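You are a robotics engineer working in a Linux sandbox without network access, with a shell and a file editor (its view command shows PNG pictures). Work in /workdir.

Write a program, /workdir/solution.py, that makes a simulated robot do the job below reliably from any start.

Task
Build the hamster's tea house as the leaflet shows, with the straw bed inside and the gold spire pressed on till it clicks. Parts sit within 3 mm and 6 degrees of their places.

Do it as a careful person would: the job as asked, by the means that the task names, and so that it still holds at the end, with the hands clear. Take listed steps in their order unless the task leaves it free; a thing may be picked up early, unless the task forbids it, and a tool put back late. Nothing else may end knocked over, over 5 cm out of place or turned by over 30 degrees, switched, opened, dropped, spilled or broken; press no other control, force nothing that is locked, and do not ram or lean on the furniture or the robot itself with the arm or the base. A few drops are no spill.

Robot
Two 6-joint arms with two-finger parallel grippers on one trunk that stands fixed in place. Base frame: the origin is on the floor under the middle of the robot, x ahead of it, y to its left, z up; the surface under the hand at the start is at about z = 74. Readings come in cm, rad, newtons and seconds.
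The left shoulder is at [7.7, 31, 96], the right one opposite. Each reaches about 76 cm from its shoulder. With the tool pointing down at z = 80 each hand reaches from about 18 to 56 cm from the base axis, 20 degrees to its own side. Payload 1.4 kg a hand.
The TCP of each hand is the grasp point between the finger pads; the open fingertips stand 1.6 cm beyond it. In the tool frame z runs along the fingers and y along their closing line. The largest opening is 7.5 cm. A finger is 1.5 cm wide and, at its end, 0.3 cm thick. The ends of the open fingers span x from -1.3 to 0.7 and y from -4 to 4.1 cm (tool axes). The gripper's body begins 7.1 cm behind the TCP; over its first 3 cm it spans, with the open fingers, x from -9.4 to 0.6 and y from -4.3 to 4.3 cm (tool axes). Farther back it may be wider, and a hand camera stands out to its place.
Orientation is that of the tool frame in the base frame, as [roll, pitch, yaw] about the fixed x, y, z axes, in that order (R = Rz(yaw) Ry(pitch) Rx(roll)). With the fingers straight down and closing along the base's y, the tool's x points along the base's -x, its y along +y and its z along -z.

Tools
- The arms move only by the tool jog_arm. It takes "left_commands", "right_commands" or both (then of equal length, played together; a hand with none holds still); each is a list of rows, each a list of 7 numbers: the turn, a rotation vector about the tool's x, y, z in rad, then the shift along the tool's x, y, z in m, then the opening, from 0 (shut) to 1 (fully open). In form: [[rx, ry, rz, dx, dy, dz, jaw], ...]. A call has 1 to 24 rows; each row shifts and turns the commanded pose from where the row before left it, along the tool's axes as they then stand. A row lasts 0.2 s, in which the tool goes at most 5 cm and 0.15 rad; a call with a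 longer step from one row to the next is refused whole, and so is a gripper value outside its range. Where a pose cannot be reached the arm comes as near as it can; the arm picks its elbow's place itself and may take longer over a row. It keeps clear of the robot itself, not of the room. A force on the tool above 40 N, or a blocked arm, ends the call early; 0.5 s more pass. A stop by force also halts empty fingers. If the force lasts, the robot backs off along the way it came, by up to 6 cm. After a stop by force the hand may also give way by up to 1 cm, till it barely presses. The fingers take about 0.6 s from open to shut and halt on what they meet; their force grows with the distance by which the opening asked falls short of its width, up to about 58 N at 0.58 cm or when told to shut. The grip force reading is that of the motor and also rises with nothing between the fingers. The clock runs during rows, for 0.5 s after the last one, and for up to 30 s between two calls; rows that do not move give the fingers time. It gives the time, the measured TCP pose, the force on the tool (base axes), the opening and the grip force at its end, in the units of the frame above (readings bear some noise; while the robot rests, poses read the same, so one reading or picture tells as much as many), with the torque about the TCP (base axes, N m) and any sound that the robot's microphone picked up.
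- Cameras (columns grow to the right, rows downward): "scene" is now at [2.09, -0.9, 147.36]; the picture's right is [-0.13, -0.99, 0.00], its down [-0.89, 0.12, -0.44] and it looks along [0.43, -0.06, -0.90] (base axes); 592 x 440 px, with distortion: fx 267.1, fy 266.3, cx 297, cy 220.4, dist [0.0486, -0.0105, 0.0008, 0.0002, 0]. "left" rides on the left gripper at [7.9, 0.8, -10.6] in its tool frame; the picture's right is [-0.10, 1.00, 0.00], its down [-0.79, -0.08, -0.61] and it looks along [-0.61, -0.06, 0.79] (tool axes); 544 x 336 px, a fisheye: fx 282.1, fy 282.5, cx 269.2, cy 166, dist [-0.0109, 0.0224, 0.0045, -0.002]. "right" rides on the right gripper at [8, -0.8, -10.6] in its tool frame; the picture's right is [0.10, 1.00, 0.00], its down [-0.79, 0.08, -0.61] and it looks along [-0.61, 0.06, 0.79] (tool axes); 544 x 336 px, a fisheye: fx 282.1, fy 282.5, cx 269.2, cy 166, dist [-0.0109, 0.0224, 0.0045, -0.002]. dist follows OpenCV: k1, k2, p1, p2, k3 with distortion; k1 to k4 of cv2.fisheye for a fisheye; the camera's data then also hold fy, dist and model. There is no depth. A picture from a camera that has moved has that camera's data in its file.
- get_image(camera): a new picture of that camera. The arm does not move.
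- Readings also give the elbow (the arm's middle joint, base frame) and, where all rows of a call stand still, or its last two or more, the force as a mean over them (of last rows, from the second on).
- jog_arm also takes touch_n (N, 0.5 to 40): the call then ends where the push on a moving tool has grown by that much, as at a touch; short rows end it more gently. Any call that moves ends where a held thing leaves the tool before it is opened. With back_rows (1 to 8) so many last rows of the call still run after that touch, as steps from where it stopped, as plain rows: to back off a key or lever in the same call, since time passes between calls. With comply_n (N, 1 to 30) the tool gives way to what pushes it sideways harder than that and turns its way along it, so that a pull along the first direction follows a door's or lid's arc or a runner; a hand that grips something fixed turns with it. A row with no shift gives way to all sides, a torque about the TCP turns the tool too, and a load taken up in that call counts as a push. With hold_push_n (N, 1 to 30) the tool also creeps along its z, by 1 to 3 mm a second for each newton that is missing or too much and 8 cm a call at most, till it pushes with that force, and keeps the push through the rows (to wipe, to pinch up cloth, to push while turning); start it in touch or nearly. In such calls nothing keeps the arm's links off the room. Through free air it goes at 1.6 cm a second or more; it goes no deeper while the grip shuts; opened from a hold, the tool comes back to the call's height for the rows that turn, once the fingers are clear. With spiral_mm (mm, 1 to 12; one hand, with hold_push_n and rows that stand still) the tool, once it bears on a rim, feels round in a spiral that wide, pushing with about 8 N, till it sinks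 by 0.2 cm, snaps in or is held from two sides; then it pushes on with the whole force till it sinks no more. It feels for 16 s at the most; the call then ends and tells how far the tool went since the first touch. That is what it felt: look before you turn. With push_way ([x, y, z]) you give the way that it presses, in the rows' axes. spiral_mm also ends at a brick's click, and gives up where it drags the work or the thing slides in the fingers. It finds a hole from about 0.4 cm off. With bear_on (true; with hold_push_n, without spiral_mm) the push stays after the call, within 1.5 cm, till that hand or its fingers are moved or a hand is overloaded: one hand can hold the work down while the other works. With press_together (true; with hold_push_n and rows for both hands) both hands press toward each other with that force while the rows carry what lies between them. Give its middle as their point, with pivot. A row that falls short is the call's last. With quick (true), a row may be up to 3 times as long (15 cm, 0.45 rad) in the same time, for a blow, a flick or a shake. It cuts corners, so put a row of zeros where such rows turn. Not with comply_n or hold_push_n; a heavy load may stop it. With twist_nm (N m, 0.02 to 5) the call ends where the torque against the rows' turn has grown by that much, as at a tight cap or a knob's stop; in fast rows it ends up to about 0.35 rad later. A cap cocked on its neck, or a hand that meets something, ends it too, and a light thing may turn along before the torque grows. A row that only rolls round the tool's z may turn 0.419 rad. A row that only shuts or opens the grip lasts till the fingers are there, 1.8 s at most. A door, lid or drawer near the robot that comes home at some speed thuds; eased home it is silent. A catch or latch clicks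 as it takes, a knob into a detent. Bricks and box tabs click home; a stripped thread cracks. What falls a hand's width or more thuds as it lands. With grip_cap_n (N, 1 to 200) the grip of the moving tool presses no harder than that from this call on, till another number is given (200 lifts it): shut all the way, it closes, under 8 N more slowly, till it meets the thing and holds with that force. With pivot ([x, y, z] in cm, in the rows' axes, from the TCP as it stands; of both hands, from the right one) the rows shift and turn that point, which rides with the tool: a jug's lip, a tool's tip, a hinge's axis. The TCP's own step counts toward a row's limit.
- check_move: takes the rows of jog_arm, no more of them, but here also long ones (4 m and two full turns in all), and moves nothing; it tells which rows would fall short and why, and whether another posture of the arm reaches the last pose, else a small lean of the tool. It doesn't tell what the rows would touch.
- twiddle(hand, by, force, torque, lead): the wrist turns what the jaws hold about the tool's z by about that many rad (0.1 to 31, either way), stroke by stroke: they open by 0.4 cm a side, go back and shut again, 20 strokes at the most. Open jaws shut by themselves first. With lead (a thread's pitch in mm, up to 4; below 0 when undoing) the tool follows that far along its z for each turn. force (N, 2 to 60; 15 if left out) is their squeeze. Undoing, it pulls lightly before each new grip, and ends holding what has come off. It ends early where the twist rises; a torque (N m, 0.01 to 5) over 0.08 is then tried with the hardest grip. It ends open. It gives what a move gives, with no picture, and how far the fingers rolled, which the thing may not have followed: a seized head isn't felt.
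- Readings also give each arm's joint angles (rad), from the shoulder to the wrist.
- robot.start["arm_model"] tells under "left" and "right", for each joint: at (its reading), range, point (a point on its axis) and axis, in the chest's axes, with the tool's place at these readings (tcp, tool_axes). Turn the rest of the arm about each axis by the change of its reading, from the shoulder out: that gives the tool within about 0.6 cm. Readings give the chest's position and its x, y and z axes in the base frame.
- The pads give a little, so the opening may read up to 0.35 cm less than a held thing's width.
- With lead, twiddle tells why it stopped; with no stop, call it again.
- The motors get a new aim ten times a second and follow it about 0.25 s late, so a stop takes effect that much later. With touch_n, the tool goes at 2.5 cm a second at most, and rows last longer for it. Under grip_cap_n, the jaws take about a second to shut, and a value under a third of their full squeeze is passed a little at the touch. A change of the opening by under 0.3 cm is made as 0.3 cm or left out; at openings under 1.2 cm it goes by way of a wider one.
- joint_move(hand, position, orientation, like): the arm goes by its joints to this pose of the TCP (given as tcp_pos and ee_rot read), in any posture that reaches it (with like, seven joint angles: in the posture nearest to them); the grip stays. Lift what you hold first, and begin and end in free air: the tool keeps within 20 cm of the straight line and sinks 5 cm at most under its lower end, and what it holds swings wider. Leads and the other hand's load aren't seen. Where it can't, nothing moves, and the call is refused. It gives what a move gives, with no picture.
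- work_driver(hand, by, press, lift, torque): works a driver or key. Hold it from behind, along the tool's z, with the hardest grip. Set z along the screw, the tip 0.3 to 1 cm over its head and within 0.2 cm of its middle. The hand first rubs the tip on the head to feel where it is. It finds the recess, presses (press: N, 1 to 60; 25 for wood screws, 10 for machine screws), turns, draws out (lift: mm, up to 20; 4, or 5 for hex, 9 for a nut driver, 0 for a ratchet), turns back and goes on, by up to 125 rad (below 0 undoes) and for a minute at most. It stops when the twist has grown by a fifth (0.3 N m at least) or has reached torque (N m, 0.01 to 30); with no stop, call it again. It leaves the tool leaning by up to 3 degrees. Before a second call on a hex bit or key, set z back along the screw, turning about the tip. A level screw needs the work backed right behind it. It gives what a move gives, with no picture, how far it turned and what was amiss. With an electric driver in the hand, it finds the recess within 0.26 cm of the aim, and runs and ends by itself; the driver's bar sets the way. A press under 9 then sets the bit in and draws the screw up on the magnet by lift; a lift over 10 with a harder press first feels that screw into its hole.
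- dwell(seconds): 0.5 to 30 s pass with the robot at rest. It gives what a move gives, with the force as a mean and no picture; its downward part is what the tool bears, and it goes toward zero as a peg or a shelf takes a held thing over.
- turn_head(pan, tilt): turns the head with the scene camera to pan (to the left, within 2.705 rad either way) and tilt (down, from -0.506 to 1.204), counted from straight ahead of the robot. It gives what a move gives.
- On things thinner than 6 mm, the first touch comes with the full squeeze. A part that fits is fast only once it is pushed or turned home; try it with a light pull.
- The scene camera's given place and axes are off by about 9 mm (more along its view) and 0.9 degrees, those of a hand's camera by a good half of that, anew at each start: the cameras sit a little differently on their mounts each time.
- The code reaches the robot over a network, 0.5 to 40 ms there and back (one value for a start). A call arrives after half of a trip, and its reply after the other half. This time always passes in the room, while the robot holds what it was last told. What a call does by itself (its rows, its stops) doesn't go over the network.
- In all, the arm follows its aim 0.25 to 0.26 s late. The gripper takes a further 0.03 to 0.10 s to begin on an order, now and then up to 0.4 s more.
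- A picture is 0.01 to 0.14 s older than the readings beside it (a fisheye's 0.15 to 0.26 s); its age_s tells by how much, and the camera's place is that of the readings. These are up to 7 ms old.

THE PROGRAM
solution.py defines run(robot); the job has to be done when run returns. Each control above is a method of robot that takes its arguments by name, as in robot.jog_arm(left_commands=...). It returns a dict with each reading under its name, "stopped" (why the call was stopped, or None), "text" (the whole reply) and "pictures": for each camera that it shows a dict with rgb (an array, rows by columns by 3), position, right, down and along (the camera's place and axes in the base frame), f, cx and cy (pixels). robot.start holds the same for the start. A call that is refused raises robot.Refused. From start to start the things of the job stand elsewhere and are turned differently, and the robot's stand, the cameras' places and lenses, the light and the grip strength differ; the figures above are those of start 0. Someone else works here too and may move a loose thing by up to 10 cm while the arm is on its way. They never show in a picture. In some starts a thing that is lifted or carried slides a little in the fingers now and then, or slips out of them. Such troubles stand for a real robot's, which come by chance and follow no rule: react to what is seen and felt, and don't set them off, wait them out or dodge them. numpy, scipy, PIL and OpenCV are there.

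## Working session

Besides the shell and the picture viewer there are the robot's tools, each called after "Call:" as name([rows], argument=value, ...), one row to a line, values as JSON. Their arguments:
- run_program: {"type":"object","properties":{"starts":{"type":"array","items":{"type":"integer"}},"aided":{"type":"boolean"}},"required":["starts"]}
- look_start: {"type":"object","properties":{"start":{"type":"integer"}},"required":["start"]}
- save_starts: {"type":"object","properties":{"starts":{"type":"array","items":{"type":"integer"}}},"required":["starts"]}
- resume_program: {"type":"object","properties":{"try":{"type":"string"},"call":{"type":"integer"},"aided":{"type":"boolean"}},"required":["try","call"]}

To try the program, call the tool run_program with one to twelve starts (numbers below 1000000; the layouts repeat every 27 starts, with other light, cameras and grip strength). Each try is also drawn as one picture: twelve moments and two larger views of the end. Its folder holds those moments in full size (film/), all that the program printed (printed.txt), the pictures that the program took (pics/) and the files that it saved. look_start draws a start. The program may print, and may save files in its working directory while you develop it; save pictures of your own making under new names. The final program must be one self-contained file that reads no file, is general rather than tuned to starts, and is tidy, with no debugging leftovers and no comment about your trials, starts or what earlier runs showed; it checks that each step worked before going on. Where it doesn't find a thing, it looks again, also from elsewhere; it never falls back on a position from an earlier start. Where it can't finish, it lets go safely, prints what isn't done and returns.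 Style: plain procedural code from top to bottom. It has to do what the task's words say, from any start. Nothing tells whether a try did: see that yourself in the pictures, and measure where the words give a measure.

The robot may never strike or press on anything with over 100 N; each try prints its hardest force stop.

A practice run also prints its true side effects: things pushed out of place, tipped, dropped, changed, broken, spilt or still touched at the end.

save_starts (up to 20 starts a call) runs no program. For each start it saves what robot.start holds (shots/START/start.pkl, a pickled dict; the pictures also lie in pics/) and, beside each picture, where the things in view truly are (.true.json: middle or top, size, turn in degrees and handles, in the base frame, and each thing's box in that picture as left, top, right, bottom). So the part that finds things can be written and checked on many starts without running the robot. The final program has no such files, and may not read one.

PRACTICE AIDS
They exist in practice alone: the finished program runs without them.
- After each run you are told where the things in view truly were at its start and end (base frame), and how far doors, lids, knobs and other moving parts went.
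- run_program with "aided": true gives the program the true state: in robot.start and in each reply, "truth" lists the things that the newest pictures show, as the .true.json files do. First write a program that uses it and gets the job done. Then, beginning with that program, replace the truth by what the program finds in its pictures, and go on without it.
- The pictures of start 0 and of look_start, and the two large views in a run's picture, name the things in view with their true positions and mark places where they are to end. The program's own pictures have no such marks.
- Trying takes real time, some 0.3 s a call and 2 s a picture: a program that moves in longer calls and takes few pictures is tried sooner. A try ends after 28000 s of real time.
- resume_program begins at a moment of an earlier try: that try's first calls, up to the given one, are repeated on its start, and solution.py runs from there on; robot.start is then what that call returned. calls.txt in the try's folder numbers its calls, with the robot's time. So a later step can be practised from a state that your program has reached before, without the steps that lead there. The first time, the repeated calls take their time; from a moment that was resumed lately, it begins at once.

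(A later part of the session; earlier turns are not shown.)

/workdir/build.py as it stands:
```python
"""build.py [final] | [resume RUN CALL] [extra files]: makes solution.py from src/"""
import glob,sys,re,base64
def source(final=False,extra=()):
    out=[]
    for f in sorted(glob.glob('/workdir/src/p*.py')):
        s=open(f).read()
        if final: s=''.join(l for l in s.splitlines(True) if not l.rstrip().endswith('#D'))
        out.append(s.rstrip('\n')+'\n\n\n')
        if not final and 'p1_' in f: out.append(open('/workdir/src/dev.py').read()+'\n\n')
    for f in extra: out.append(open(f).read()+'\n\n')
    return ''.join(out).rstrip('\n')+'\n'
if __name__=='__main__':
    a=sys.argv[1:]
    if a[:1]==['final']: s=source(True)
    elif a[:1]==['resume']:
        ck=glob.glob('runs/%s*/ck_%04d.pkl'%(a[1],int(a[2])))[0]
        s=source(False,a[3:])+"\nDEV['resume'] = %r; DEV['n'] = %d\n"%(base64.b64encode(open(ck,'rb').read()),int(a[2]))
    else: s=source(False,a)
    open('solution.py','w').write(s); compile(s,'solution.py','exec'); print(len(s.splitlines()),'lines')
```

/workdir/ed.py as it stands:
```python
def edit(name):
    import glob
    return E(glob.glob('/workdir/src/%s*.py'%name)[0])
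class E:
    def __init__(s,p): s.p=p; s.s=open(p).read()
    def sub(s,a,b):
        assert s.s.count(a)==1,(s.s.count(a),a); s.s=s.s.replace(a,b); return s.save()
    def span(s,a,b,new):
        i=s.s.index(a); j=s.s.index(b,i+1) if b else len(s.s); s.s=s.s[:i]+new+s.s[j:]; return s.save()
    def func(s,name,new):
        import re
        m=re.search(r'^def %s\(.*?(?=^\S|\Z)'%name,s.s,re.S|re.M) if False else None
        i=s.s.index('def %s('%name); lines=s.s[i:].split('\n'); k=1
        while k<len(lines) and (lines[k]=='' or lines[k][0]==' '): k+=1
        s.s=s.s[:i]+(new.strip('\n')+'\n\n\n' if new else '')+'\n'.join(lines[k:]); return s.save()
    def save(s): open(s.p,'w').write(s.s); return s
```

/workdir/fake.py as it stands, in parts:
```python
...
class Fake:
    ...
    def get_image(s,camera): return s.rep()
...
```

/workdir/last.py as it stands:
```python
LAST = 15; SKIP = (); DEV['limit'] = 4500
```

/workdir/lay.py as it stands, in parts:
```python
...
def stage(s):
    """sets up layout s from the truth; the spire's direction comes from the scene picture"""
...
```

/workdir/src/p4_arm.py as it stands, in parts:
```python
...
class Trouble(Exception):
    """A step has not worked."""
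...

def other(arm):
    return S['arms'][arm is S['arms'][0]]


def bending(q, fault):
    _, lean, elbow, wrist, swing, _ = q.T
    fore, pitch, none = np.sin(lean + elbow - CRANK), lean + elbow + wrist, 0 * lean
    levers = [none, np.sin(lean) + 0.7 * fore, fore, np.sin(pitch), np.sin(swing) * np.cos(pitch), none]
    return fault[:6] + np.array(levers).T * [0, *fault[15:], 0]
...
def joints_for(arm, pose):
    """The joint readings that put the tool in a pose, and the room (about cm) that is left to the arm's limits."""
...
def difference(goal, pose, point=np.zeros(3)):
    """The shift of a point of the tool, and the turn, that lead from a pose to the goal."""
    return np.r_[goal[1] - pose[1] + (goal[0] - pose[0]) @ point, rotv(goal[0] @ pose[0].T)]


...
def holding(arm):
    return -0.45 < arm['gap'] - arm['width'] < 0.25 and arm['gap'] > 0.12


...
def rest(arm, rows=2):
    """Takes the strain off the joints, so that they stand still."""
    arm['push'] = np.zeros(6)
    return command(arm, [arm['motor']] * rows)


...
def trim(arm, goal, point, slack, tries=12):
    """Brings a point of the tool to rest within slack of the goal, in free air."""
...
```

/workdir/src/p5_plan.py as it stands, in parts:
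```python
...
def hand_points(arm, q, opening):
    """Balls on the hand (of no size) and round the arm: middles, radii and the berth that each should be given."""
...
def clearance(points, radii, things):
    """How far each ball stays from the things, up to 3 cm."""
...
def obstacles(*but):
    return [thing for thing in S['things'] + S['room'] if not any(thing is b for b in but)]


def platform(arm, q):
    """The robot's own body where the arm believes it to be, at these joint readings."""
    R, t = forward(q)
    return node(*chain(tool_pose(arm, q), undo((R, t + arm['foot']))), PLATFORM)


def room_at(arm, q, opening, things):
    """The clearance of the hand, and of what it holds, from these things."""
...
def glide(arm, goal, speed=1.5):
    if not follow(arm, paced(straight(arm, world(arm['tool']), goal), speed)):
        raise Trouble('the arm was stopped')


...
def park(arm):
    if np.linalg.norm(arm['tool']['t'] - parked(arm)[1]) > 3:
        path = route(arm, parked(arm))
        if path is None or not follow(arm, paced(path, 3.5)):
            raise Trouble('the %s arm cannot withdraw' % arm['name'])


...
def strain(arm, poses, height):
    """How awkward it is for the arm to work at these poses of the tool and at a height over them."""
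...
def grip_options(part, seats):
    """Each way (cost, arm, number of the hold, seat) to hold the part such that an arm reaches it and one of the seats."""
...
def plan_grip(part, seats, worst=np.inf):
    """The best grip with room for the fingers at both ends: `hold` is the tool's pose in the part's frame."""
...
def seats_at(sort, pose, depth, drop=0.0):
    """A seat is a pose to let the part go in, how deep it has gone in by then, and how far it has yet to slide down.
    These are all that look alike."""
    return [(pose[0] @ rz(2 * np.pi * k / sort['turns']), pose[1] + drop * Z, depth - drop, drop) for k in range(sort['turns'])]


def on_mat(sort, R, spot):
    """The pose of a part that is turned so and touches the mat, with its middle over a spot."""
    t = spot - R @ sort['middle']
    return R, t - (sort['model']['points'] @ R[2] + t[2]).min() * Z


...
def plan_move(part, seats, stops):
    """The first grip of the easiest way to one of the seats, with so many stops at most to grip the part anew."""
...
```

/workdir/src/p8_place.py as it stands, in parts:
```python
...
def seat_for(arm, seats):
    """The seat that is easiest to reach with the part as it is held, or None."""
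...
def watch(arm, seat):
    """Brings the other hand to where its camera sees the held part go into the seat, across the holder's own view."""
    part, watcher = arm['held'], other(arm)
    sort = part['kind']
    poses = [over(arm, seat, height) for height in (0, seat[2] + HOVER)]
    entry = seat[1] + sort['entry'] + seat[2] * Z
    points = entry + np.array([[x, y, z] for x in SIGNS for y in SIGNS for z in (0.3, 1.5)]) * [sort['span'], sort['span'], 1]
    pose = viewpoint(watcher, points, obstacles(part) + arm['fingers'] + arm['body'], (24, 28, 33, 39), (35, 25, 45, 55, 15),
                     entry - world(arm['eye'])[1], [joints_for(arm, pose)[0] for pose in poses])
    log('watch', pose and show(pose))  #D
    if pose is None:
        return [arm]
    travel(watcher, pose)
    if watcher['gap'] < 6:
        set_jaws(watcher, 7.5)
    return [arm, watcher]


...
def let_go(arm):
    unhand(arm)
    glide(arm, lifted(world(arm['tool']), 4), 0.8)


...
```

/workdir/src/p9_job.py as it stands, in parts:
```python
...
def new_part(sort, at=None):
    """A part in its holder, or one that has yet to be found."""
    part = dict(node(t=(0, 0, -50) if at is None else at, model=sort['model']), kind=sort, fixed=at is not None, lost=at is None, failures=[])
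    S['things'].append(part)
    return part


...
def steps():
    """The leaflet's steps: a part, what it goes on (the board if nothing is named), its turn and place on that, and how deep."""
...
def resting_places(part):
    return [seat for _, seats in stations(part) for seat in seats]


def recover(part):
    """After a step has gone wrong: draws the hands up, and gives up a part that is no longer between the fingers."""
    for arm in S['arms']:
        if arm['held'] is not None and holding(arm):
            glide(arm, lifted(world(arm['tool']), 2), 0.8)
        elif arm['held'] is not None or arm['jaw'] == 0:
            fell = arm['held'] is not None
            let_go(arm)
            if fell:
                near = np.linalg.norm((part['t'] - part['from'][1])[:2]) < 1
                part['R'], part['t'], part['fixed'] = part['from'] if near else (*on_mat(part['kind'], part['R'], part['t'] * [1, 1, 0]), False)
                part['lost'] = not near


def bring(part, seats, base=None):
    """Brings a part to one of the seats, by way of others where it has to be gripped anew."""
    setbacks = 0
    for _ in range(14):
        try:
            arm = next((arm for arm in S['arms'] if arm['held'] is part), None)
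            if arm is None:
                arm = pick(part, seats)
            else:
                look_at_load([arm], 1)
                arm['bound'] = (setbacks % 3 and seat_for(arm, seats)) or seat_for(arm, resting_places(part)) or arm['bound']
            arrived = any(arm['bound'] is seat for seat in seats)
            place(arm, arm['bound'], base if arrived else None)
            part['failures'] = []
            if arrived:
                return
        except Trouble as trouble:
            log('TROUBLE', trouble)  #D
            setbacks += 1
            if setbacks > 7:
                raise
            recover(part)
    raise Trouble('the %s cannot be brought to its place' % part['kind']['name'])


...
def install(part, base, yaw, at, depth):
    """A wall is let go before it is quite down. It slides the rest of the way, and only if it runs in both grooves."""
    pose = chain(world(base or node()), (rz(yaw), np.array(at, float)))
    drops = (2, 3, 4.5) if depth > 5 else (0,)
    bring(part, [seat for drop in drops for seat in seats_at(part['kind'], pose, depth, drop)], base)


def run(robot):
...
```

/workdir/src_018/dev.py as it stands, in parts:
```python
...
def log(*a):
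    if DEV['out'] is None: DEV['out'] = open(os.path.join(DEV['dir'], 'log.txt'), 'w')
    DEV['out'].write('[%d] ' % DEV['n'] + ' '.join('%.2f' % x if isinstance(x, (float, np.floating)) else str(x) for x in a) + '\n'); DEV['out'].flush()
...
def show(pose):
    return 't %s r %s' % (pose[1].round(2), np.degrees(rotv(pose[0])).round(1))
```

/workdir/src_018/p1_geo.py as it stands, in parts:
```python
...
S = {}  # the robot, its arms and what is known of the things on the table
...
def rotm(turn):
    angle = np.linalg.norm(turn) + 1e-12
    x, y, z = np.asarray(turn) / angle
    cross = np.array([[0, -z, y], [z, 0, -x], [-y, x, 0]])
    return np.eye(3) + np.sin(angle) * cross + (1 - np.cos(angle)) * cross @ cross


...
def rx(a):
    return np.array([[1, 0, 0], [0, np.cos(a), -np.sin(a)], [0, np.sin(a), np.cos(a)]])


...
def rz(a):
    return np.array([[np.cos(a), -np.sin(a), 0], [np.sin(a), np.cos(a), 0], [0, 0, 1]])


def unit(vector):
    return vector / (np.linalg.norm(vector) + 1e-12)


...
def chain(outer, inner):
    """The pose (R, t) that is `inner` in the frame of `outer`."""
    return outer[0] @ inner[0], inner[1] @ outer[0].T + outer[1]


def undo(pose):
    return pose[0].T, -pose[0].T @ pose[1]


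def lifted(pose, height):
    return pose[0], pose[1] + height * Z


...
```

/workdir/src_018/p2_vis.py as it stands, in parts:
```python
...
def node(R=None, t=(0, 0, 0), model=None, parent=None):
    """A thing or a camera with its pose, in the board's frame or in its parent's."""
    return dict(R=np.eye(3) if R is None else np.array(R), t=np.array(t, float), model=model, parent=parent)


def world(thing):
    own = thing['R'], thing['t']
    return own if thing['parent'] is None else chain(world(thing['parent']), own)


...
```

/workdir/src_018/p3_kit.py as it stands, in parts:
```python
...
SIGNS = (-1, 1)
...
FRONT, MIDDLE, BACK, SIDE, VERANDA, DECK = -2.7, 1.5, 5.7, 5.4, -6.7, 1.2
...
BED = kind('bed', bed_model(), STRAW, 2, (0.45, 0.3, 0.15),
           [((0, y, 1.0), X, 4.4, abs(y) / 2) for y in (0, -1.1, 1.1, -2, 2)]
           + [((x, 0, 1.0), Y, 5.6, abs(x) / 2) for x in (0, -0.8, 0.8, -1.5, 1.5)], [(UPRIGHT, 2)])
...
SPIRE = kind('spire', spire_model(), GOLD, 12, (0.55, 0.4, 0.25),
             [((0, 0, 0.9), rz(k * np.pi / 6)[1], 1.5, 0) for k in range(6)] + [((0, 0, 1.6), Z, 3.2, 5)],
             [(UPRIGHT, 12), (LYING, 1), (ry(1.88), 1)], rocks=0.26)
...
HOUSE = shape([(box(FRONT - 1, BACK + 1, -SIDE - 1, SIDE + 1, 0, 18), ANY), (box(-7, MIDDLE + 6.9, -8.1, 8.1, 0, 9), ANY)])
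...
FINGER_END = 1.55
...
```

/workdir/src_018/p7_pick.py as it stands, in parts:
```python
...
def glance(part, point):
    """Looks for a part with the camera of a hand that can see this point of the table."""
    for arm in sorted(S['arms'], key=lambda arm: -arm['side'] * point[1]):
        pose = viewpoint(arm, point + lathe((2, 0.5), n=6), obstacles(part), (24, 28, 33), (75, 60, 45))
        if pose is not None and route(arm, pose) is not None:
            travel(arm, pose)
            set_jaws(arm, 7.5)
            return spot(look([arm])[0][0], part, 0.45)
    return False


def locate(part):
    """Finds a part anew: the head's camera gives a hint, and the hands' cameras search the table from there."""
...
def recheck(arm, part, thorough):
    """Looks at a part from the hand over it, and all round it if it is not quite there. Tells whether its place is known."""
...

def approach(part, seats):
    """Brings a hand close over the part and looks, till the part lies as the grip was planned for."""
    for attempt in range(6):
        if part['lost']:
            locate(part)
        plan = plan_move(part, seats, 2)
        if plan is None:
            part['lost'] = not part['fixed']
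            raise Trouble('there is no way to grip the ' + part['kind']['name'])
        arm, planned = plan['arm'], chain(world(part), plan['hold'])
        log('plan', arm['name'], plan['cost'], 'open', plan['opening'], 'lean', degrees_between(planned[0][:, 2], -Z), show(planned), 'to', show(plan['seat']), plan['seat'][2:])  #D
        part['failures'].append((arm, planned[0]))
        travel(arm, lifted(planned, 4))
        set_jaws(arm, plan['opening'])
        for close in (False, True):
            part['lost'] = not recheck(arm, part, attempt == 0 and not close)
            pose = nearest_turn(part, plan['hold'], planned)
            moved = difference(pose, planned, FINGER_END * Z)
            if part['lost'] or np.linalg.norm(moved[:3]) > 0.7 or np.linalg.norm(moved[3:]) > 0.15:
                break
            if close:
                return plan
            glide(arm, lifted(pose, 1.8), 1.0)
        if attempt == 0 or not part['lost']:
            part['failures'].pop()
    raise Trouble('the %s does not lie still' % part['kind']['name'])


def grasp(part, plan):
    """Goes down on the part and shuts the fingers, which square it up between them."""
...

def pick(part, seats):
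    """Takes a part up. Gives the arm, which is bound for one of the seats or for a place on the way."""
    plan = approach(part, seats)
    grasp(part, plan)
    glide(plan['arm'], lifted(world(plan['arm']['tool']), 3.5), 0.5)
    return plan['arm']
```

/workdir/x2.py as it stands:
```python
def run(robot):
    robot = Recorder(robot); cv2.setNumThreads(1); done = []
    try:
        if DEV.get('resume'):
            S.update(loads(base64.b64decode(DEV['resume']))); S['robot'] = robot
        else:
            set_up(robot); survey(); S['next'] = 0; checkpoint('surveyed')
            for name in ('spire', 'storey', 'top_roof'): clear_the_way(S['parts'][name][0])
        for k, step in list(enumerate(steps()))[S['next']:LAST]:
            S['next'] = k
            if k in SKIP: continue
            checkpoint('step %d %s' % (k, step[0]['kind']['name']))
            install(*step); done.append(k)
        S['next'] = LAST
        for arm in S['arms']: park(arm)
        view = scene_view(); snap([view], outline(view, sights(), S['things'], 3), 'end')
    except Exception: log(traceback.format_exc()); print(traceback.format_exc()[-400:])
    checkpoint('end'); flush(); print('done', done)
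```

View /workdir/v/a.png

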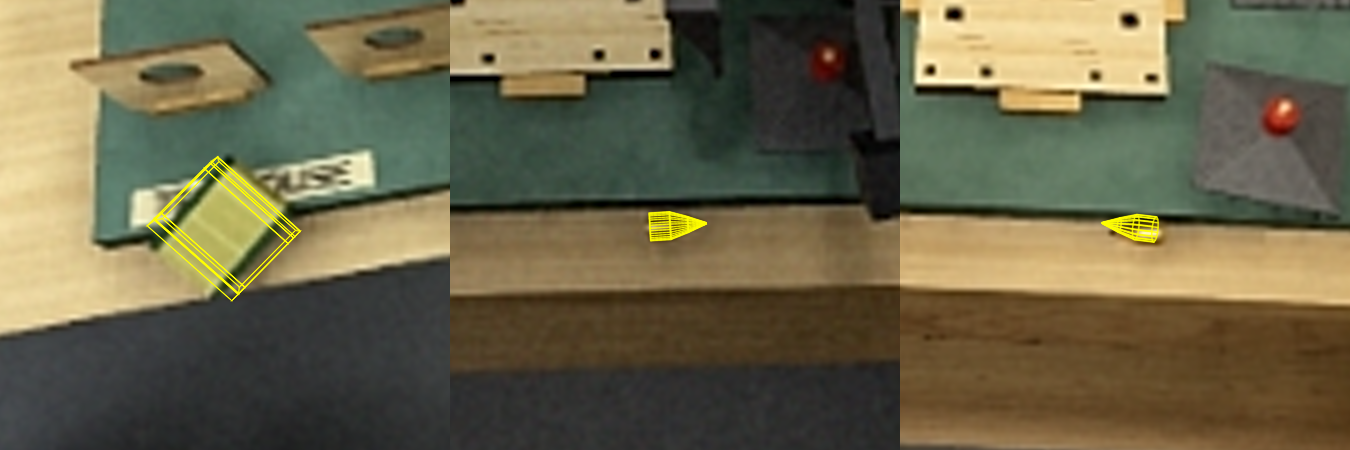

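```bash
cd /workdir && cat > q3.py <<'E'
from lay import *
F,out=stage(6); part=S['parts']['bed'][0]; sort=part['kind']; around=obstacles(part)
turns,points,widths,dis=sort['holds']
res=[]
for sk in [(0,0),(10,0),(-10,0),(0,15),(0,-15),(10,15),(10,-15),(-10,15),(-10,-15),(20,0),(-20,0)]:
  best=[]
  for arm in S['arms']:
    T=turns@rx(np.radians(sk[0]))@rz(np.radians(sk[1]))
    poses=chain(world(part),(T,points)); st=strain(arm,poses,4)
    for n in np.flatnonzero(st<25):
        for bite in (0.45,0.15):
            pose=poses[0][n],poses[1][n]-(FINGER_END-bite)*poses[0][n][:,2]
            q=joints_for(arm,pose)[0]; gap=widths[n]+1.2
            p,r,b=hand_points(arm,q,gap)
            plat=clearance(p,r+b,[platform(arm,q)]).min(); room=(clearance(p,r,around)/b).min(); own=clearance(p,r,[part]).min()
            best.append((min(plat+.09,room-.45,own-.1),arm['name'],round(st[n],1),points[n].round(1).tolist(),bite,round(plat,2),round(room,2),round(own,2),pose[0][:,2].round(2).tolist(),pose[0][:,0].round(2).tolist()))
  best.sort(key=lambda b:-b[0]); print(sk,len(best),sum(b[0]>0 for b in best))
  for b in best[:3]: print('   ',round(b[0],2),*b[1:])
E
time python3 q3.py
```

```text
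(0, 0) 504 0
    -0.73 left 1.6 [0.0, -1.1, 1.0] 0.45 -0.29 -0.28 0.27 [-0.37, -0.52, -0.77] [-0.76, -0.3, 0.58]
    -0.75 left 2.3 [0.0, -2.0, 1.0] 0.15 2.17 -0.3 0.34 [-0.47, -0.56, -0.68] [-0.7, -0.23, 0.67]
    -0.76 left 1.6 [0.0, -1.1, 1.0] 0.15 -0.18 -0.31 0.31 [-0.37, -0.52, -0.77] [-0.76, -0.3, 0.58]
(10, 0) 548 0
    -0.85 left 2.1 [0.0, -2.0, 1.0] 0.15 -0.85 -0.4 0.24 [-0.28, -0.65, -0.71] [-0.76, -0.3, 0.58]
    -1.08 left 2.1 [0.0, -2.0, 1.0] 0.45 -0.94 -0.63 0.23 [-0.28, -0.65, -0.71] [-0.76, -0.3, 0.58]
    -1.15 right 1.4 [-1.5, 0.0, 1.0] 0.15 -1.24 -0.44 0.24 [-0.26, 0.52, -0.82] [-0.7, 0.49, 0.53]
(-10, 0) 476 0
    -0.75 left 1.0 [0.0, -1.1, 1.0] 0.45 -0.8 -0.3 0.28 [-0.36, -0.33, -0.87] [-0.8, -0.37, 0.47]
    -0.77 left 1.3 [0.0, -1.1, 1.0] 0.45 0.85 -0.32 0.23 [-0.46, -0.37, -0.8] [-0.76, -0.3, 0.58]
    -0.77 left 1.3 [0.0, 0.0, 1.0] 0.15 0.22 -0.32 0.12 [-0.46, -0.37, -0.8] [-0.76, -0.3, 0.58]
(0, 15) 460 0
    -1.02 left 1.1 [-1.5, 0.0, 1.0] 0.15 -1.11 -0.3 0.28 [-0.04, 0.56, -0.82] [-0.5, 0.7, 0.51]
    -1.03 left 1.1 [-1.5, 0.0, 1.0] 0.45 -1.12 -0.27 0.27 [-0.04, 0.56, -0.82] [-0.5, 0.7, 0.51]
    -1.39 left 1.1 [-0.8, 0.0, 1.0] 0.15 -1.48 -0.33 0.25 [-0.04, 0.56, -0.82] [-0.5, 0.7, 0.51]
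(0, -15) 584 0
    -0.78 left 2.9 [0.0, -1.1, 1.0] 0.15 -0.59 -0.33 0.22 [-0.27, -0.48, -0.84] [-0.64, -0.56, 0.53]
    -0.79 left 2.9 [0.0, -1.1, 1.0] 0.45 -0.67 -0.34 0.15 [-0.27, -0.48, -0.84] [-0.64, -0.56, 0.53]
    -0.81 left 1.7 [0.0, -1.1, 1.0] 0.15 1.09 -0.36 0.21 [-0.37, -0.52, -0.77] [-0.6, -0.5, 0.63]
(10, 15) 444 0
    -0.65 left 0.8 [-1.5, 0.0, 1.0] 0.45 -0.11 -0.2 0.32 [-0.16, 0.45, -0.88] [-0.51, 0.72, 0.47]
    -0.66 left 0.8 [-0.8, 0.0, 1.0] 0.45 -0.49 -0.21 0.28 [-0.16, 0.45, -0.88] [-0.51, 0.72, 0.47]
    -0.67 left 0.8 [-0.8, 0.0, 1.0] 0.15 -0.44 -0.22 0.24 [-0.16, 0.45, -0.88] [-0.51, 0.72, 0.47]
(10, -15) 624 0
    -0.78 left 2.2 [0.0, -2.0, 1.0] 0.45 0.47 -0.33 0.28 [-0.28, -0.65, -0.71] [-0.58, -0.47, 0.66]
    -0.81 left 2.4 [0.0, -1.1, 1.0] 0.15 -0.08 -0.36 0.15 [-0.28, -0.65, -0.71] [-0.58, -0.47, 0.66]
    -0.85 left 2.2 [0.0, -2.0, 1.0] 0.15 0.55 -0.4 0.21 [-0.28, -0.65, -0.71] [-0.58, -0.47, 0.66]
(-10, 15) 526 0
    -0.81 left 1.3 [0.0, -1.1, 1.0] 0.15 0.36 -0.36 0.15 [-0.46, -0.37, -0.8] [-0.85, -0.06, 0.52]
    -0.81 left 0.8 [0.0, -2.0, 1.0] 0.45 -0.82 -0.36 0.24 [-0.36, -0.33, -0.87] [-0.9, -0.13, 0.42]
    -0.82 left 0.8 [0.0, -2.0, 1.0] 0.15 -0.71 -0.37 0.19 [-0.36, -0.33, -0.87] [-0.9, -0.13, 0.42]
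(-10, -15) 578 0
    -0.76 left 1.4 [0.0, -1.1, 1.0] 0.45 1.96 -0.31 0.28 [-0.46, -0.37, -0.8] [-0.62, -0.52, 0.59]
    -0.77 left 1.5 [0.0, -1.1, 1.0] 0.45 0.36 -0.32 0.29 [-0.36, -0.33, -0.87] [-0.65, -0.58, 0.49]
    -0.78 left 2.3 [0.0, 0.0, 1.0] 0.15 -0.31 -0.33 0.22 [-0.36, -0.33, -0.87] [-0.65, -0.58, 0.49]
(20, 0) 558 0
    -0.74 left 0.6 [-0.8, 0.0, 1.0] 0.45 -0.45 -0.29 0.13 [-0.28, 0.32, -0.9] [-0.71, 0.56, 0.42]
    -0.78 left 0.6 [0.0, 0.0, 1.0] 0.15 -0.79 -0.33 0.19 [-0.28, 0.32, -0.9] [-0.71, 0.56, 0.42]
    -0.8 left 0.6 [-0.8, 0.0, 1.0] 0.15 -0.37 -0.35 0.27 [-0.28, 0.32, -0.9] [-0.71, 0.56, 0.42]
(-20, 0) 502 0
    -0.76 left 0.8 [0.0, -1.1, 1.0] 0.45 0.23 -0.31 0.16 [-0.44, -0.18, -0.88] [-0.8, -0.37, 0.47]
    -0.77 left 0.8 [0.0, 0.0, 1.0] 0.15 -0.42 -0.32 -0.02 [-0.44, -0.18, -0.88] [-0.8, -0.37, 0.47]
    -0.78 left 0.8 [0.0, -2.0, 1.0] 0.45 0.86 -0.33 0.16 [-0.44, -0.18, -0.88] [-0.8, -0.37, 0.47]
real	0m19.243s
user	0m28.893s
sys	0m0.135s
```

```bash
cd /workdir && cat > q3.py <<'E'
from lay import *
F,out=stage(6); part=S['parts']['bed'][0]; sort=part['kind']; around=obstacles(part)
turns,points,widths,dis=sort['holds']
names=[t['kind']['name'] if 'kind' in t else 'thing%d'%i for i,t in enumerate(around)]
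best=[]
for sk in [(a,b) for a in (-20,-10,0,10,20) for b in (-20,-10,0,10,20)]:
  for arm in S['arms']:
    T=turns@rx(np.radians(sk[0]))@rz(np.radians(sk[1]))
    poses=chain(world(part),(T,points)); st=strain(arm,poses,4)
    for n in np.flatnonzero(st<25):
        for bite in (0.3,):
            pose=poses[0][n],poses[1][n]-(FINGER_END-bite)*poses[0][n][:,2]
            q=joints_for(arm,pose)[0]; gap=widths[n]+0.8
            p,r,b=hand_points(arm,q,gap)
            plat=clearance(p,r+b,[platform(arm,q)]).min(); c=np.array([(clearance(p,r,[t])-0.45*b).min() for t in around]); own=clearance(p,r,[part]).min()
            best.append((min(plat+.09,c.min(),own-.1),sk,arm['name'],round(st[n],1),points[n].round(1).tolist(),round(plat,2),names[c.argmin()],c.min().round(2),c[0].round(2),round(own,2),pose[0][:,2].round(2).tolist(),pose[0][:,0].round(2).tolist()))
best.sort(key=lambda b:-b[0]); print(len(best),sum(b[0]>0 for b in best))
for b in best[:14]: print('   ',round(b[0],2),*b[1:])
print([t for t in truth_things(6) if 'straw' in t['name']])
E
time python3 q3.py
```

```text
6699 0
    -0.36 (20, 10) left 0.3 [-1.5, 0.0, 1.0] 0.08 wall -0.36 0.66 0.2 [-0.19, 0.25, -0.95] [-0.58, 0.75, 0.32]
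    -0.4 (-20, -10) left 1.2 [0.0, -2.0, 1.0] 3.0 wall -0.4 0.25 0.11 [-0.53, -0.22, -0.82] [-0.68, -0.46, 0.57]
    -0.4 (-10, 20) left 1.2 [0.0, -2.0, 1.0] 0.82 wall -0.4 -0.0 0.15 [-0.46, -0.37, -0.8] [-0.87, 0.02, 0.49]
    -0.4 (-10, 0) left 2.0 [0.0, -2.0, 1.0] 3.0 wall -0.4 -0.37 0.19 [-0.56, -0.41, -0.72] [-0.7, -0.23, 0.67]
    -0.4 (-20, -20) left 0.7 [0.0, -2.0, 1.0] 2.35 wall -0.4 0.44 0.21 [-0.44, -0.18, -0.88] [-0.62, -0.66, 0.44]
    -0.4 (10, -20) left 2.5 [0.0, -1.1, 1.0] 0.43 wall -0.4 -0.27 -0.06 [-0.28, -0.65, -0.71] [-0.51, -0.52, 0.68]
    -0.4 (10, -10) left 2.1 [0.0, -2.0, 1.0] -0.01 wall -0.4 0.13 0.2 [-0.28, -0.65, -0.71] [-0.65, -0.42, 0.64]
    -0.41 (10, -20) left 2.2 [0.0, -2.0, 1.0] 1.07 wall -0.41 0.15 0.15 [-0.28, -0.65, -0.71] [-0.51, -0.52, 0.68]
    -0.41 (-20, 20) left 0.7 [0.0, -2.0, 1.0] 0.38 wall -0.41 0.53 -0.04 [-0.44, -0.18, -0.88] [-0.89, -0.03, 0.45]
    -0.41 (-20, 10) left 0.8 [0.0, -1.1, 1.0] -0.1 wall -0.41 0.4 -0.01 [-0.44, -0.18, -0.88] [-0.86, -0.2, 0.47]
    -0.41 (-20, 20) right 1.5 [-1.5, 0.0, 1.0] 0.1 wall -0.41 0.18 0.18 [-0.53, 0.49, -0.69] [0.41, -0.57, -0.71]
    -0.41 (-10, -20) left 3.0 [0.0, -2.0, 1.0] -0.02 wall -0.41 0.94 0.17 [-0.26, -0.28, -0.93] [-0.61, -0.69, 0.38]
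    -0.42 (0, -10) left 1.6 [0.0, -2.0, 1.0] 1.2 wall -0.42 0.44 0.17 [-0.37, -0.52, -0.77] [-0.66, -0.44, 0.62]
    -0.42 (20, 10) right 1.6 [-1.5, 0.0, 1.0] -0.05 wall -0.42 0.59 0.15 [-0.28, 0.32, -0.9] [-0.59, 0.69, 0.43]
[{'name': 'straw bed block', 'centre': [21.8, 23.3, 76.1], 'size': [5.6, 4.4, 1.2], 'yaw': 127.0, 'tilt': 29, 'foot_top_z': [73.9, 78.3], 'box': [508, 46, 543, 96]}]
real	0m21.899s
user	0m35.177s
sys	0m0.182s
```

```bash
cd /workdir && cat > q3.py <<'E'
from lay import *
F,out=stage(6); part=S['parts']['bed'][0]
w=S['parts']['windows'][1]
S['things']=[t for t in S['things'] if t is not w]
t0=time.time()
for seats in (seats_at(BED,world(part),0)[:1], seats_at(BED,(np.eye(3),np.array([MIDDLE,0,DECK])),0.3)):
    p=plan_grip(part,seats); print(p and (p['arm']['name'],p['cost'],p['opening'],show(chain(world(part),p['hold'])),p['point']),time.time()-t0)
S['things'].append(w)
t0=time.time(); print(plan_grip(part,seats_at(BED,world(part),0)[:1]),time.time()-t0)
for arm in list(S['arms']):
    o=[x for x in grip_options(w,seats_at(w['kind'],world(w),1.0)) if x[1] is arm]; print(arm['name'],o[0][0] if o else None)
E
time python3 q3.py; (timeout 560 python3 t8.py 0 1 2 3 4 5 7 8 9 11 12 13 > v/t8a.txt & timeout 560 python3 t8.py 14 15 16 17 18 20 21 22 23 24 25 26 > v/t8b.txt; wait; cat v/t8a.txt v/t8b.txt)
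```

```text
('left', np.float64(6.801226215316802), np.float64(6.6000000000000005), 't [-13.81  34.16   2.5 ] r [  35.4 -141.4   34.2]', array([ 0., -2.,  1.])) 1.345740556716919
None 2.0383946895599365
None 2.531801223754883
left 0.6293277471536431
right 0.9431485468856713
 0 F[37.3, -4.0] ? | l7/7 l22/22 l15/15 l15/15 l15/15 r22/22d2.0 l30/30d2.0 l15/15d2.0 l22/22d2.0 r0/0 r22/22 r15/15 r7/7 l22/22 r52/37(6)[10s]
 1 F[42.3, 1.0]  | l30/30(10)[33s] l22/22 l15/15 l15/15 l15/15 l22/22d2.0 l15/15d2.0 l15/15d2.0 l30/30d2.0 r0/0 r22/22 r15/15 r12/22 l22/22 r22/52(7)>l22/22[19s]
 2 F[52.3, 6.0] ? | l20/7 l37/37 l30/30 l30/30 l37/37 l30/30d2.0 l22/22d2.0 l22/22d2.0 l15/15(16)>l59/59d2.0(10) r37/37 r22/22 r45/45 r39/45 l30/30 r22/22(10)>l52/37[16s]
 3 F[47.3, 1.0] ? | l10/15 l37/37 l22/22 l22/22 l22/22 l30/30d2.0 l15/15d2.0 l15/15d2.0 l22/22d3.0 r7/7 r22/22 r22/22 r12/30 l22/22 r22/52(8)>l22/22[28s]
 4 F[42.3, 11.0] ? | r9/45 l15/15 l15/15 l15/15 l15/15 l15/15d2.0 l15/15d2.0 l15/15d2.0 l15/15d2.0 l45/45 r22/22 r30/30 r37/37 l15/15 r23/30(5)>l7/7[8s]
 5 F[42.3, 6.0]  | l7/7 l15/15 l15/15 l15/15 l15/15 l15/15d2.0 l15/15d2.0 l15/15d2.0 l22/22d2.0 r7/7 r22/22 r22/22 r22/22 l15/15 r4/22(11)>r22/52(8)>l15/15[53s]
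 7 F[47.3, 6.0] ? | l15/15 l30/30 l22/22 l22/22 l22/22 l22/22d2.0 l15/15d2.0 l15/15d2.0 l37/37d2.0 r30/30 r22/22 r30/30 l45/45 l22/22 r7/15(10)>l52/37[17s]
 8 F[42.3, -4.0] ? | l15/15 l37/37 l22/22 l15/15 l15/15 r30/30d2.0 l15/15d2.0 l15/15d2.0 l30/30d2.0 r0/0 r22/22 r15/15 r37/37(5)>r15/15 r0/0 r32/15(10)>r52/37[17s]
 9 F[47.3, -9.0]  | r22/22 l30/30(3)>r15/15 l37/37 l37/37 l22/22 r22/22d2.0 l30/30d2.0 l30/30d2.0 l15/15(6)>r30/30d2.0 r0/0 r22/22 r22/22 r26/15 r15/15 r4/22(13)>r22/52(7)>r22/22[49s]
11 F[47.3, -4.0]  | l30/30 l30/30(3)>r15/15 l30/30 l30/30 l22/22 r37/37d2.0 l22/22d2.0 l22/22d2.0 l45/45d2.0(6) r0/0 r22/22 r15/15 r26/45 r22/22 r15/15(11)>r15/60(7)>r22/22[66s]
12 F[42.3, -9.0]  | l22/22 r52/52 l30/30 l22/22 l15/15 r22/22d2.0 l22/22d2.0 l22/22d2.0 l37/37d2.0 r0/0 r22/22 r15/15 r15/15 r0/0 r32/15(14)>r22/52(7)>r7/7[63s]
14 F[47.3, 11.0] ? | l0/0[3s] l22/22 l22/22 l22/22 l30/30 l22/22d2.0 l15/15d2.0 l15/15d2.0 l30/30d2.0 r37/37 r22/22 r45/45 r36/45 l15/15 r22/52(7)>l15/15[21s]
15 F[47.3, -4.0] ? | r15/15 l30/30(3)>r15/15 l30/30 l30/30 l22/22 r37/37d2.0 l22/22d2.0 l22/22d2.0 l45/45d2.0(6) r0/0 r22/22 r15/15 r23/22 r22/22 r22/52(7)>r22/22[14s]
16 F[47.3, 6.0]  | l15/15 l30/30 l22/22 l22/22 l22/22 l22/22d2.0 l15/15d2.0 l15/15d2.0 l37/37d2.0 r30/30 r22/22 r30/30 r18/37 l22/22 r10/7(10)>l52/37[21s]
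17 F[47.3, 6.0] ? | l7/7[3s] l30/30 l22/22 l22/22 l22/22 l22/22d2.0 l15/15d2.0 l15/15d2.0 l37/37d2.0 r30/30 r22/22 r30/30 r30/52 l22/22 r7/7(9)>l52/37[48s]
18 F[42.3, -4.0]  r22/22 | r0/0 l37/37 l22/22 l15/15 l15/15 r30/30d2.0 l15/15d2.0 l15/15d2.0 l30/30d2.0 r0/0 r22/22 r15/15 r15/15 r7/7 l22/52(7)>r15/15[19s]
20 F[47.3, -9.0] ? | r30/30 l30/30(3)>r15/15 l37/37 l37/37 l22/22 r22/22d2.0 l30/30d2.0 l30/30d2.0 l15/15(6)>r30/30d2.0 r0/0 r22/22 r22/22 r15/15 r15/15 r45/30(7)>r22/22[26s]
21 F[52.3, 6.0]  | l22/22 l37/37 l30/30 l30/30 l37/37 l30/30d2.0 l22/22d2.0 l22/22d2.0 l15/15(16)>l59/59d2.0(10)[3s] r37/37 r22/22 r45/45 l37/37 l30/30 r37/37(8)>l30/30[21s]
22 F[42.3, -4.0]  | l15/15 l37/37 l22/22 l15/15 l15/15 r30/30d2.0 l15/15d2.0 l15/15d2.0 l30/30d2.0 r0/0 r22/22 r15/15 r15/15 r15/15 r32/52(8)>r15/15[19s]
23 F[47.3, 11.0]  | l15/15 l22/22 l22/22 l22/22 l30/30 l22/22d2.0 l15/15d2.0 l15/15d2.0 l30/30d2.0 r37/37 r22/22 r45/45 r45/45 l15/15 l22/22(12)>r22/52(7)>l15/15[60s]
24 F[37.3, -9.0]  | r22/22 r37/37 l22/22 l15/15 l15/15 r15/15d2.0 r30/30d2.0 l15/15d2.0 l30/30d2.0 r0/0 r0/0 r15/15 r22/7 r22/22 r10/7(13)>r30/45(9)>r7/7[63s]
25 F[42.3, 11.0] ? | l0/0 l15/15 l15/15 l15/15 l15/15 l15/15d2.0 l15/15d2.0 l15/15d2.0 l15/15d2.0 r22/22 r22/22 r30/30 l15/15 l15/15 r15/15(10)>l52/37[22s]
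26 F[52.3, 6.0]  | l22/22 l37/37 l30/30 l30/30 l37/37 l30/30d2.0 l22/22d2.0 l22/22d2.0 l15/15(16)>l59/59d2.0(11)[3s] r37/37 r22/22 r52/52(6) r45/45 l30/30 r15/60(9)>l30/30[23s]
real	0m6.391s
user	0m7.580s
sys	0m0.128s
```

```bash
cd /workdir && cat > e8.py <<'E'
from ed import edit
edit('p3').sub(" for k in range(6)] + [((0, 0, 1.6), Z, 3.2, 5)],", " for k in range(6)],")
edit('p4').func('other', '''
def other(arm):
    return S['arms'][arm is S['arms'][0]]


def free_arms():
    return [arm for arm in S['arms'] if arm['held'] is None]
''')
e = edit('p5')
e.sub("""    for arm in S['arms']:
        first = strain""", """    for arm in part.get('arms', free_arms()):
        first = strain""")
e.sub('''def on_mat(''', '''def any_grip(part, worst=np.inf):
    """The best grip on a part as it lies, wherever it is to go."""
    return plan_grip(part, seats_at(part['kind'], world(part), 0)[:1], worst)


def plan_straddle(part):
    """For a spire that lies too near an edge for a finger to pass: how the fingertips can rest astride it, and which
    way they can then draw it."""
    R, t = world(part)
    if part['kind'] is not SPIRE or R[2, 2] > 0.5:
        return None
    body, around, across = SPIRE['skin'] @ R.T + t, obstacles(part), unit(np.cross(R[:, 2], Z))
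    way = max((across, -across), key=lambda way: clearance(body + way + 2 * Z, 2 + 0 * body[:, 0], around).sum())
    for opening in (1.4, 1.1, 0.7):
        tips = np.r_[(t + 0.65 * R[:, 2])[:2], body[:, 2].min() + 0.65 + np.sqrt(0.75 ** 2 - (opening / 2) ** 2)]
        turns = [rotm(lean * across) @ np.array([np.cross(s * across, -Z), s * across, -Z]).T for s in SIGNS for lean in (0, -0.2, 0.2)]
        options = [(strain(arm, (turn, tips), 4) + 100 * (1 + turn[2, 2]), arm, (turn, tips - FINGER_END * turn[:, 2]))
                   for arm in free_arms() for turn in turns]
        for cost, arm, pose in sorted((option for option in options if option[0] < np.inf), key=lambda option: option[0]):
            q = joints_for(arm, pose)[0]
            points, radii, berth = hand_points(arm, q, opening)
            if (clearance(points, radii, around) / berth).min() > (0.7 if opening > 1 else 0.1) and room_at(arm, q, opening, []) > 1.8:
                return dict(arm=arm, hold=chain(undo((R, t)), pose), opening=opening, way=way, cost=cost, seat=(R, t))
    return None


def on_mat(''')
e = edit('p7')
e.sub("for arm in sorted(S['arms'], key=lambda arm: -arm['side'] * point[1]):", "for arm in sorted(free_arms(), key=lambda arm: -arm['side'] * point[1]):")
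e.sub('''def approach(''', '''def lift_neighbour(part):
    """Where a part in its holder is in the way of a loose part, one hand holds it aside for the other. Tells whether it does."""
    waiting = [thing for thing in S['things'][2:] if thing['fixed'] and not thing['built']]
    for neighbour in waiting if not part['fixed'] and len(free_arms()) == 2 else ():
        home = world(neighbour)
        if np.linalg.norm(home[1] - part['t']) < 14:
            neighbour['t'] = home[1] - 50 * Z
            plan, neighbour['t'] = any_grip(part), home[1]
            if plan is not None:
                neighbour.update(arms=[other(plan['arm'])], holder=seats_at(neighbour['kind'], home, 1.0))
                try:
                    park(pick(neighbour, neighbour['holder']))
                finally:
                    del neighbour['arms']
                return True
    return False


def approach(''')
e.sub("""        if part['lost']:
            locate(part)
        plan = plan_move(part, seats, 2)
""", """        if part['lost'] or not (attempt or part['fixed'] or any_grip(part)):
            locate(part)
        plan = plan_move(part, seats, 2) if any_grip(part) or lift_neighbour(part) else plan_straddle(part)
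""")
e.sub('''def pick(''', '''def draw_out(part, plan):
    """Sets the fingertips astride a part and draws it a little way over the table."""
    arm, (R, t), tips = plan['arm'], chain(world(part), plan['hold']), FINGER_END * Z
    trim(arm, (R, t + 0.8 * Z), tips, (0.07, 0.2, 2, 2))
    trim(arm, (R, t + 0.3 * Z), tips, (0.07, 0.07, 2, 2))
    trim(arm, (R, t), tips, (0.12, 0.05, 3, 3), 5)
    log('astride', difference((R, t), world(arm['tool']), tips), S['reply'][arm['name'] + '_contact_force'])  #D
    S['robot'].get_image(camera=arm['name'])  #D
    for share in (0.35, 0.7, 1.0):
        trim(arm, (R, t + share * plan['way']), tips, (0.2, 0.08, 4, 4), 4)
        log('drawn', difference((R, t), world(arm['tool']), tips), S['reply'][arm['name'] + '_contact_force'])  #D
        S['robot'].get_image(camera=arm['name'])  #D
    rest(arm)
    glide(arm, lifted(world(arm['tool']), 4), 0.5)
    part['t'], part['failures'] = part['t'] + 0.7 * plan['way'], []
    part['lost'] = not recheck(arm, part, True)


def pick(''')
e.sub("""    plan = approach(part, seats)
    grasp(part, plan)
    glide(plan['arm'], lifted(world(plan['arm']['tool']), 3.5), 0.5)
    return plan['arm']
""", """    for _ in range(4):
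        plan = approach(part, seats)
        if 'way' not in plan:
            grasp(part, plan)
            glide(plan['arm'], lifted(world(plan['arm']['tool']), 3.5), 0.5)
            return plan['arm']
        draw_out(part, plan)
    raise Trouble('the %s cannot be drawn clear' % part['kind']['name'])
""")
edit('p8').sub("""    sort = part['kind']
    poses = [over""", """    sort = part['kind']
    if watcher['held'] is not None:
        return [arm]
    poses = [over""")
e = edit('p9')
e.sub("""    part = dict(node(t=(0, 0, -50) if at is None else at, model=sort['model']), kind=sort, fixed=at is not None, lost=at is None, failures=[])
""", """    part = node(t=(0, 0, -50) if at is None else at, model=sort['model'])
    part.update(kind=sort, fixed=at is not None, lost=at is None, built=False, failures=[])
""")
e.func('recover', '''
def recover():
    """After a step has gone wrong: draws the hands up, and gives up a part that is no longer between the fingers."""
    for arm in S['arms']:
        part = arm['held']
        if part is not None and holding(arm):
            glide(arm, lifted(world(arm['tool']), 2), 0.8)
        elif part is not None or arm['jaw'] == 0:
            let_go(arm)
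            if part is not None and np.linalg.norm((part['t'] - part['from'][1])[:2]) < 1:
                part['R'], part['t'], part['fixed'] = part['from']
            elif part is not None:
                (part['R'], part['t']), part['lost'] = on_mat(part['kind'], part['R'], part['t'] * [1, 1, 0]), True
''')
e.sub("recover(part)", "recover()")
e.sub("arm['bound'] = (setbacks % 3 and seat_for(arm, seats)) or seat_for(arm, resting_places(part)) or arm['bound']",
      "seat = None if setbacks in (3, 6) else seat_for(arm, seats)\n                arm['bound'] = seat or seat_for(arm, resting_places(part)) or arm['bound']")
e.sub("""            part['failures'] = []
""", """            part['failures'], aside = [], other(arm)['held']
            if aside is not None:
                bring(aside, aside['holder'])
""")
e.func('clear_the_way', '''
def clear_the_way(part, later):
    """Moves a loose part to a free place now, if the house, the mat or the later parts will be in the way of gripping it."""
    if part['lost'] or part['kind'] is SPIRE:
        locate(part)
    things, S['things'] = S['things'], S['things'][:2] + [node(model=HOUSE)] + later
    hemmed_in = any_grip(part, 16) is None
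    S['things'] = things
    log('hemmed in', part['kind']['name'], hemmed_in)  #D
    if hemmed_in and resting_places(part):
        bring(part, resting_places(part))
''')
e.sub("""depth, drop)], base)
""", """depth, drop)], base)
    part['built'] = True
""")
e.sub("""    for name in ('spire', 'storey', 'top_roof'):
        clear_the_way(S['parts'][name][0])
""", """    late = [step[0] for step in steps()[-3:]]
    for k in (2, 1, 0):
        clear_the_way(late[k], late[k + 1:])
""")
s=open('x2.py').read().replace("for name in ('spire', 'storey', 'top_roof'): clear_the_way(S['parts'][name][0])", """late = [step[0] for step in steps()[-3:]]
            for k in (2, 1, 0): clear_the_way(late[k], late[k + 1:])""")
open('x2.py','w').write(s)
E
python3 e8.py && cat > q3.py <<'E'
from lay import *
for s in (10,19):
    F,out=stage(s); part=S['parts']['spire'][0]
    t0=time.time(); print(s,any_grip(part),time.time()-t0)
    if s==19:
        part['t']=part['t']+[-0.1,0,0]; part['R']=rz(0.15)@part['R']
    for k in range(3):
        p=plan_straddle(part); print(p and (p['arm']['name'],p['opening'],p['way'],p['cost'],show(chain(world(part),p['hold']))),time.time()-t0)
        if p is None: break
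        part['t']=part['t']+0.5*p['way']; g=any_grip(part); print('  grip',g and (g['arm']['name'],g['cost'],g['opening']),time.time()-t0)
E
python3 q3.py
```

```text
10 None 0.943439245223999
('left', 1.4, array([-1.  , -0.04,  0.  ]), np.float64(0.011718339771629883), 't [-16.22  -6.78   0.77] r [124.8 129.7  -0. ]') 0.9492814540863037
  grip ('left', np.float64(4.6479881862150085), np.float64(2.3)) 2.1803905963897705
('left', 1.4, array([-1.  , -0.04,  0.  ]), np.float64(0.011193460799192319), 't [-16.72  -6.8    0.77] r [124.8 129.7  -0. ]') 2.185920000076294
  grip ('left', np.float64(2.2172334552360113), np.float64(2.7)) 3.906963586807251
('left', 1.4, array([-1.  , -0.04,  0.  ]), np.float64(0.010674853292799089), 't [-17.22  -6.82   0.77] r [124.8 129.7  -0. ]') 3.9123377799987793
  grip ('left', np.float64(1.0958929620678366), np.float64(3.7)) 5.287674903869629
19 None 1.1004514694213867
('right', 0.7, array([-1.  ,  0.07, -0.  ]), np.float64(0.02838053853765335), 't [-15.8   -6.29   1.17] r [ 123.  -131.4   -0. ]') 1.1310062408447266
  grip None 2.275458574295044
('right', 1.4, array([-1.  ,  0.07, -0.  ]), np.float64(0.0276000575202374), 't [-16.3   -6.25   0.77] r [ 123.  -131.4   -0. ]') 2.2813127040863037
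  grip ('right', np.float64(3.4515155612529305), np.float64(2.3)) 3.6273036003112793
('right', 1.4, array([-1.  ,  0.07, -0.  ]), np.float64(0.02681553071092893), 't [-16.8   -6.22   0.77] r [ 123.  -131.4   -0. ]') 3.6327056884765625
  grip ('right', np.float64(1.6071037522231952), np.float64(2.7)) 4.925812005996704
```

```bash
cd /workdir && echo "LAST = 1; SKIP = (); DEV['limit'] = 2000" > last.py && python3 build.py x2.py last.py
```

```text
2063 lines
```

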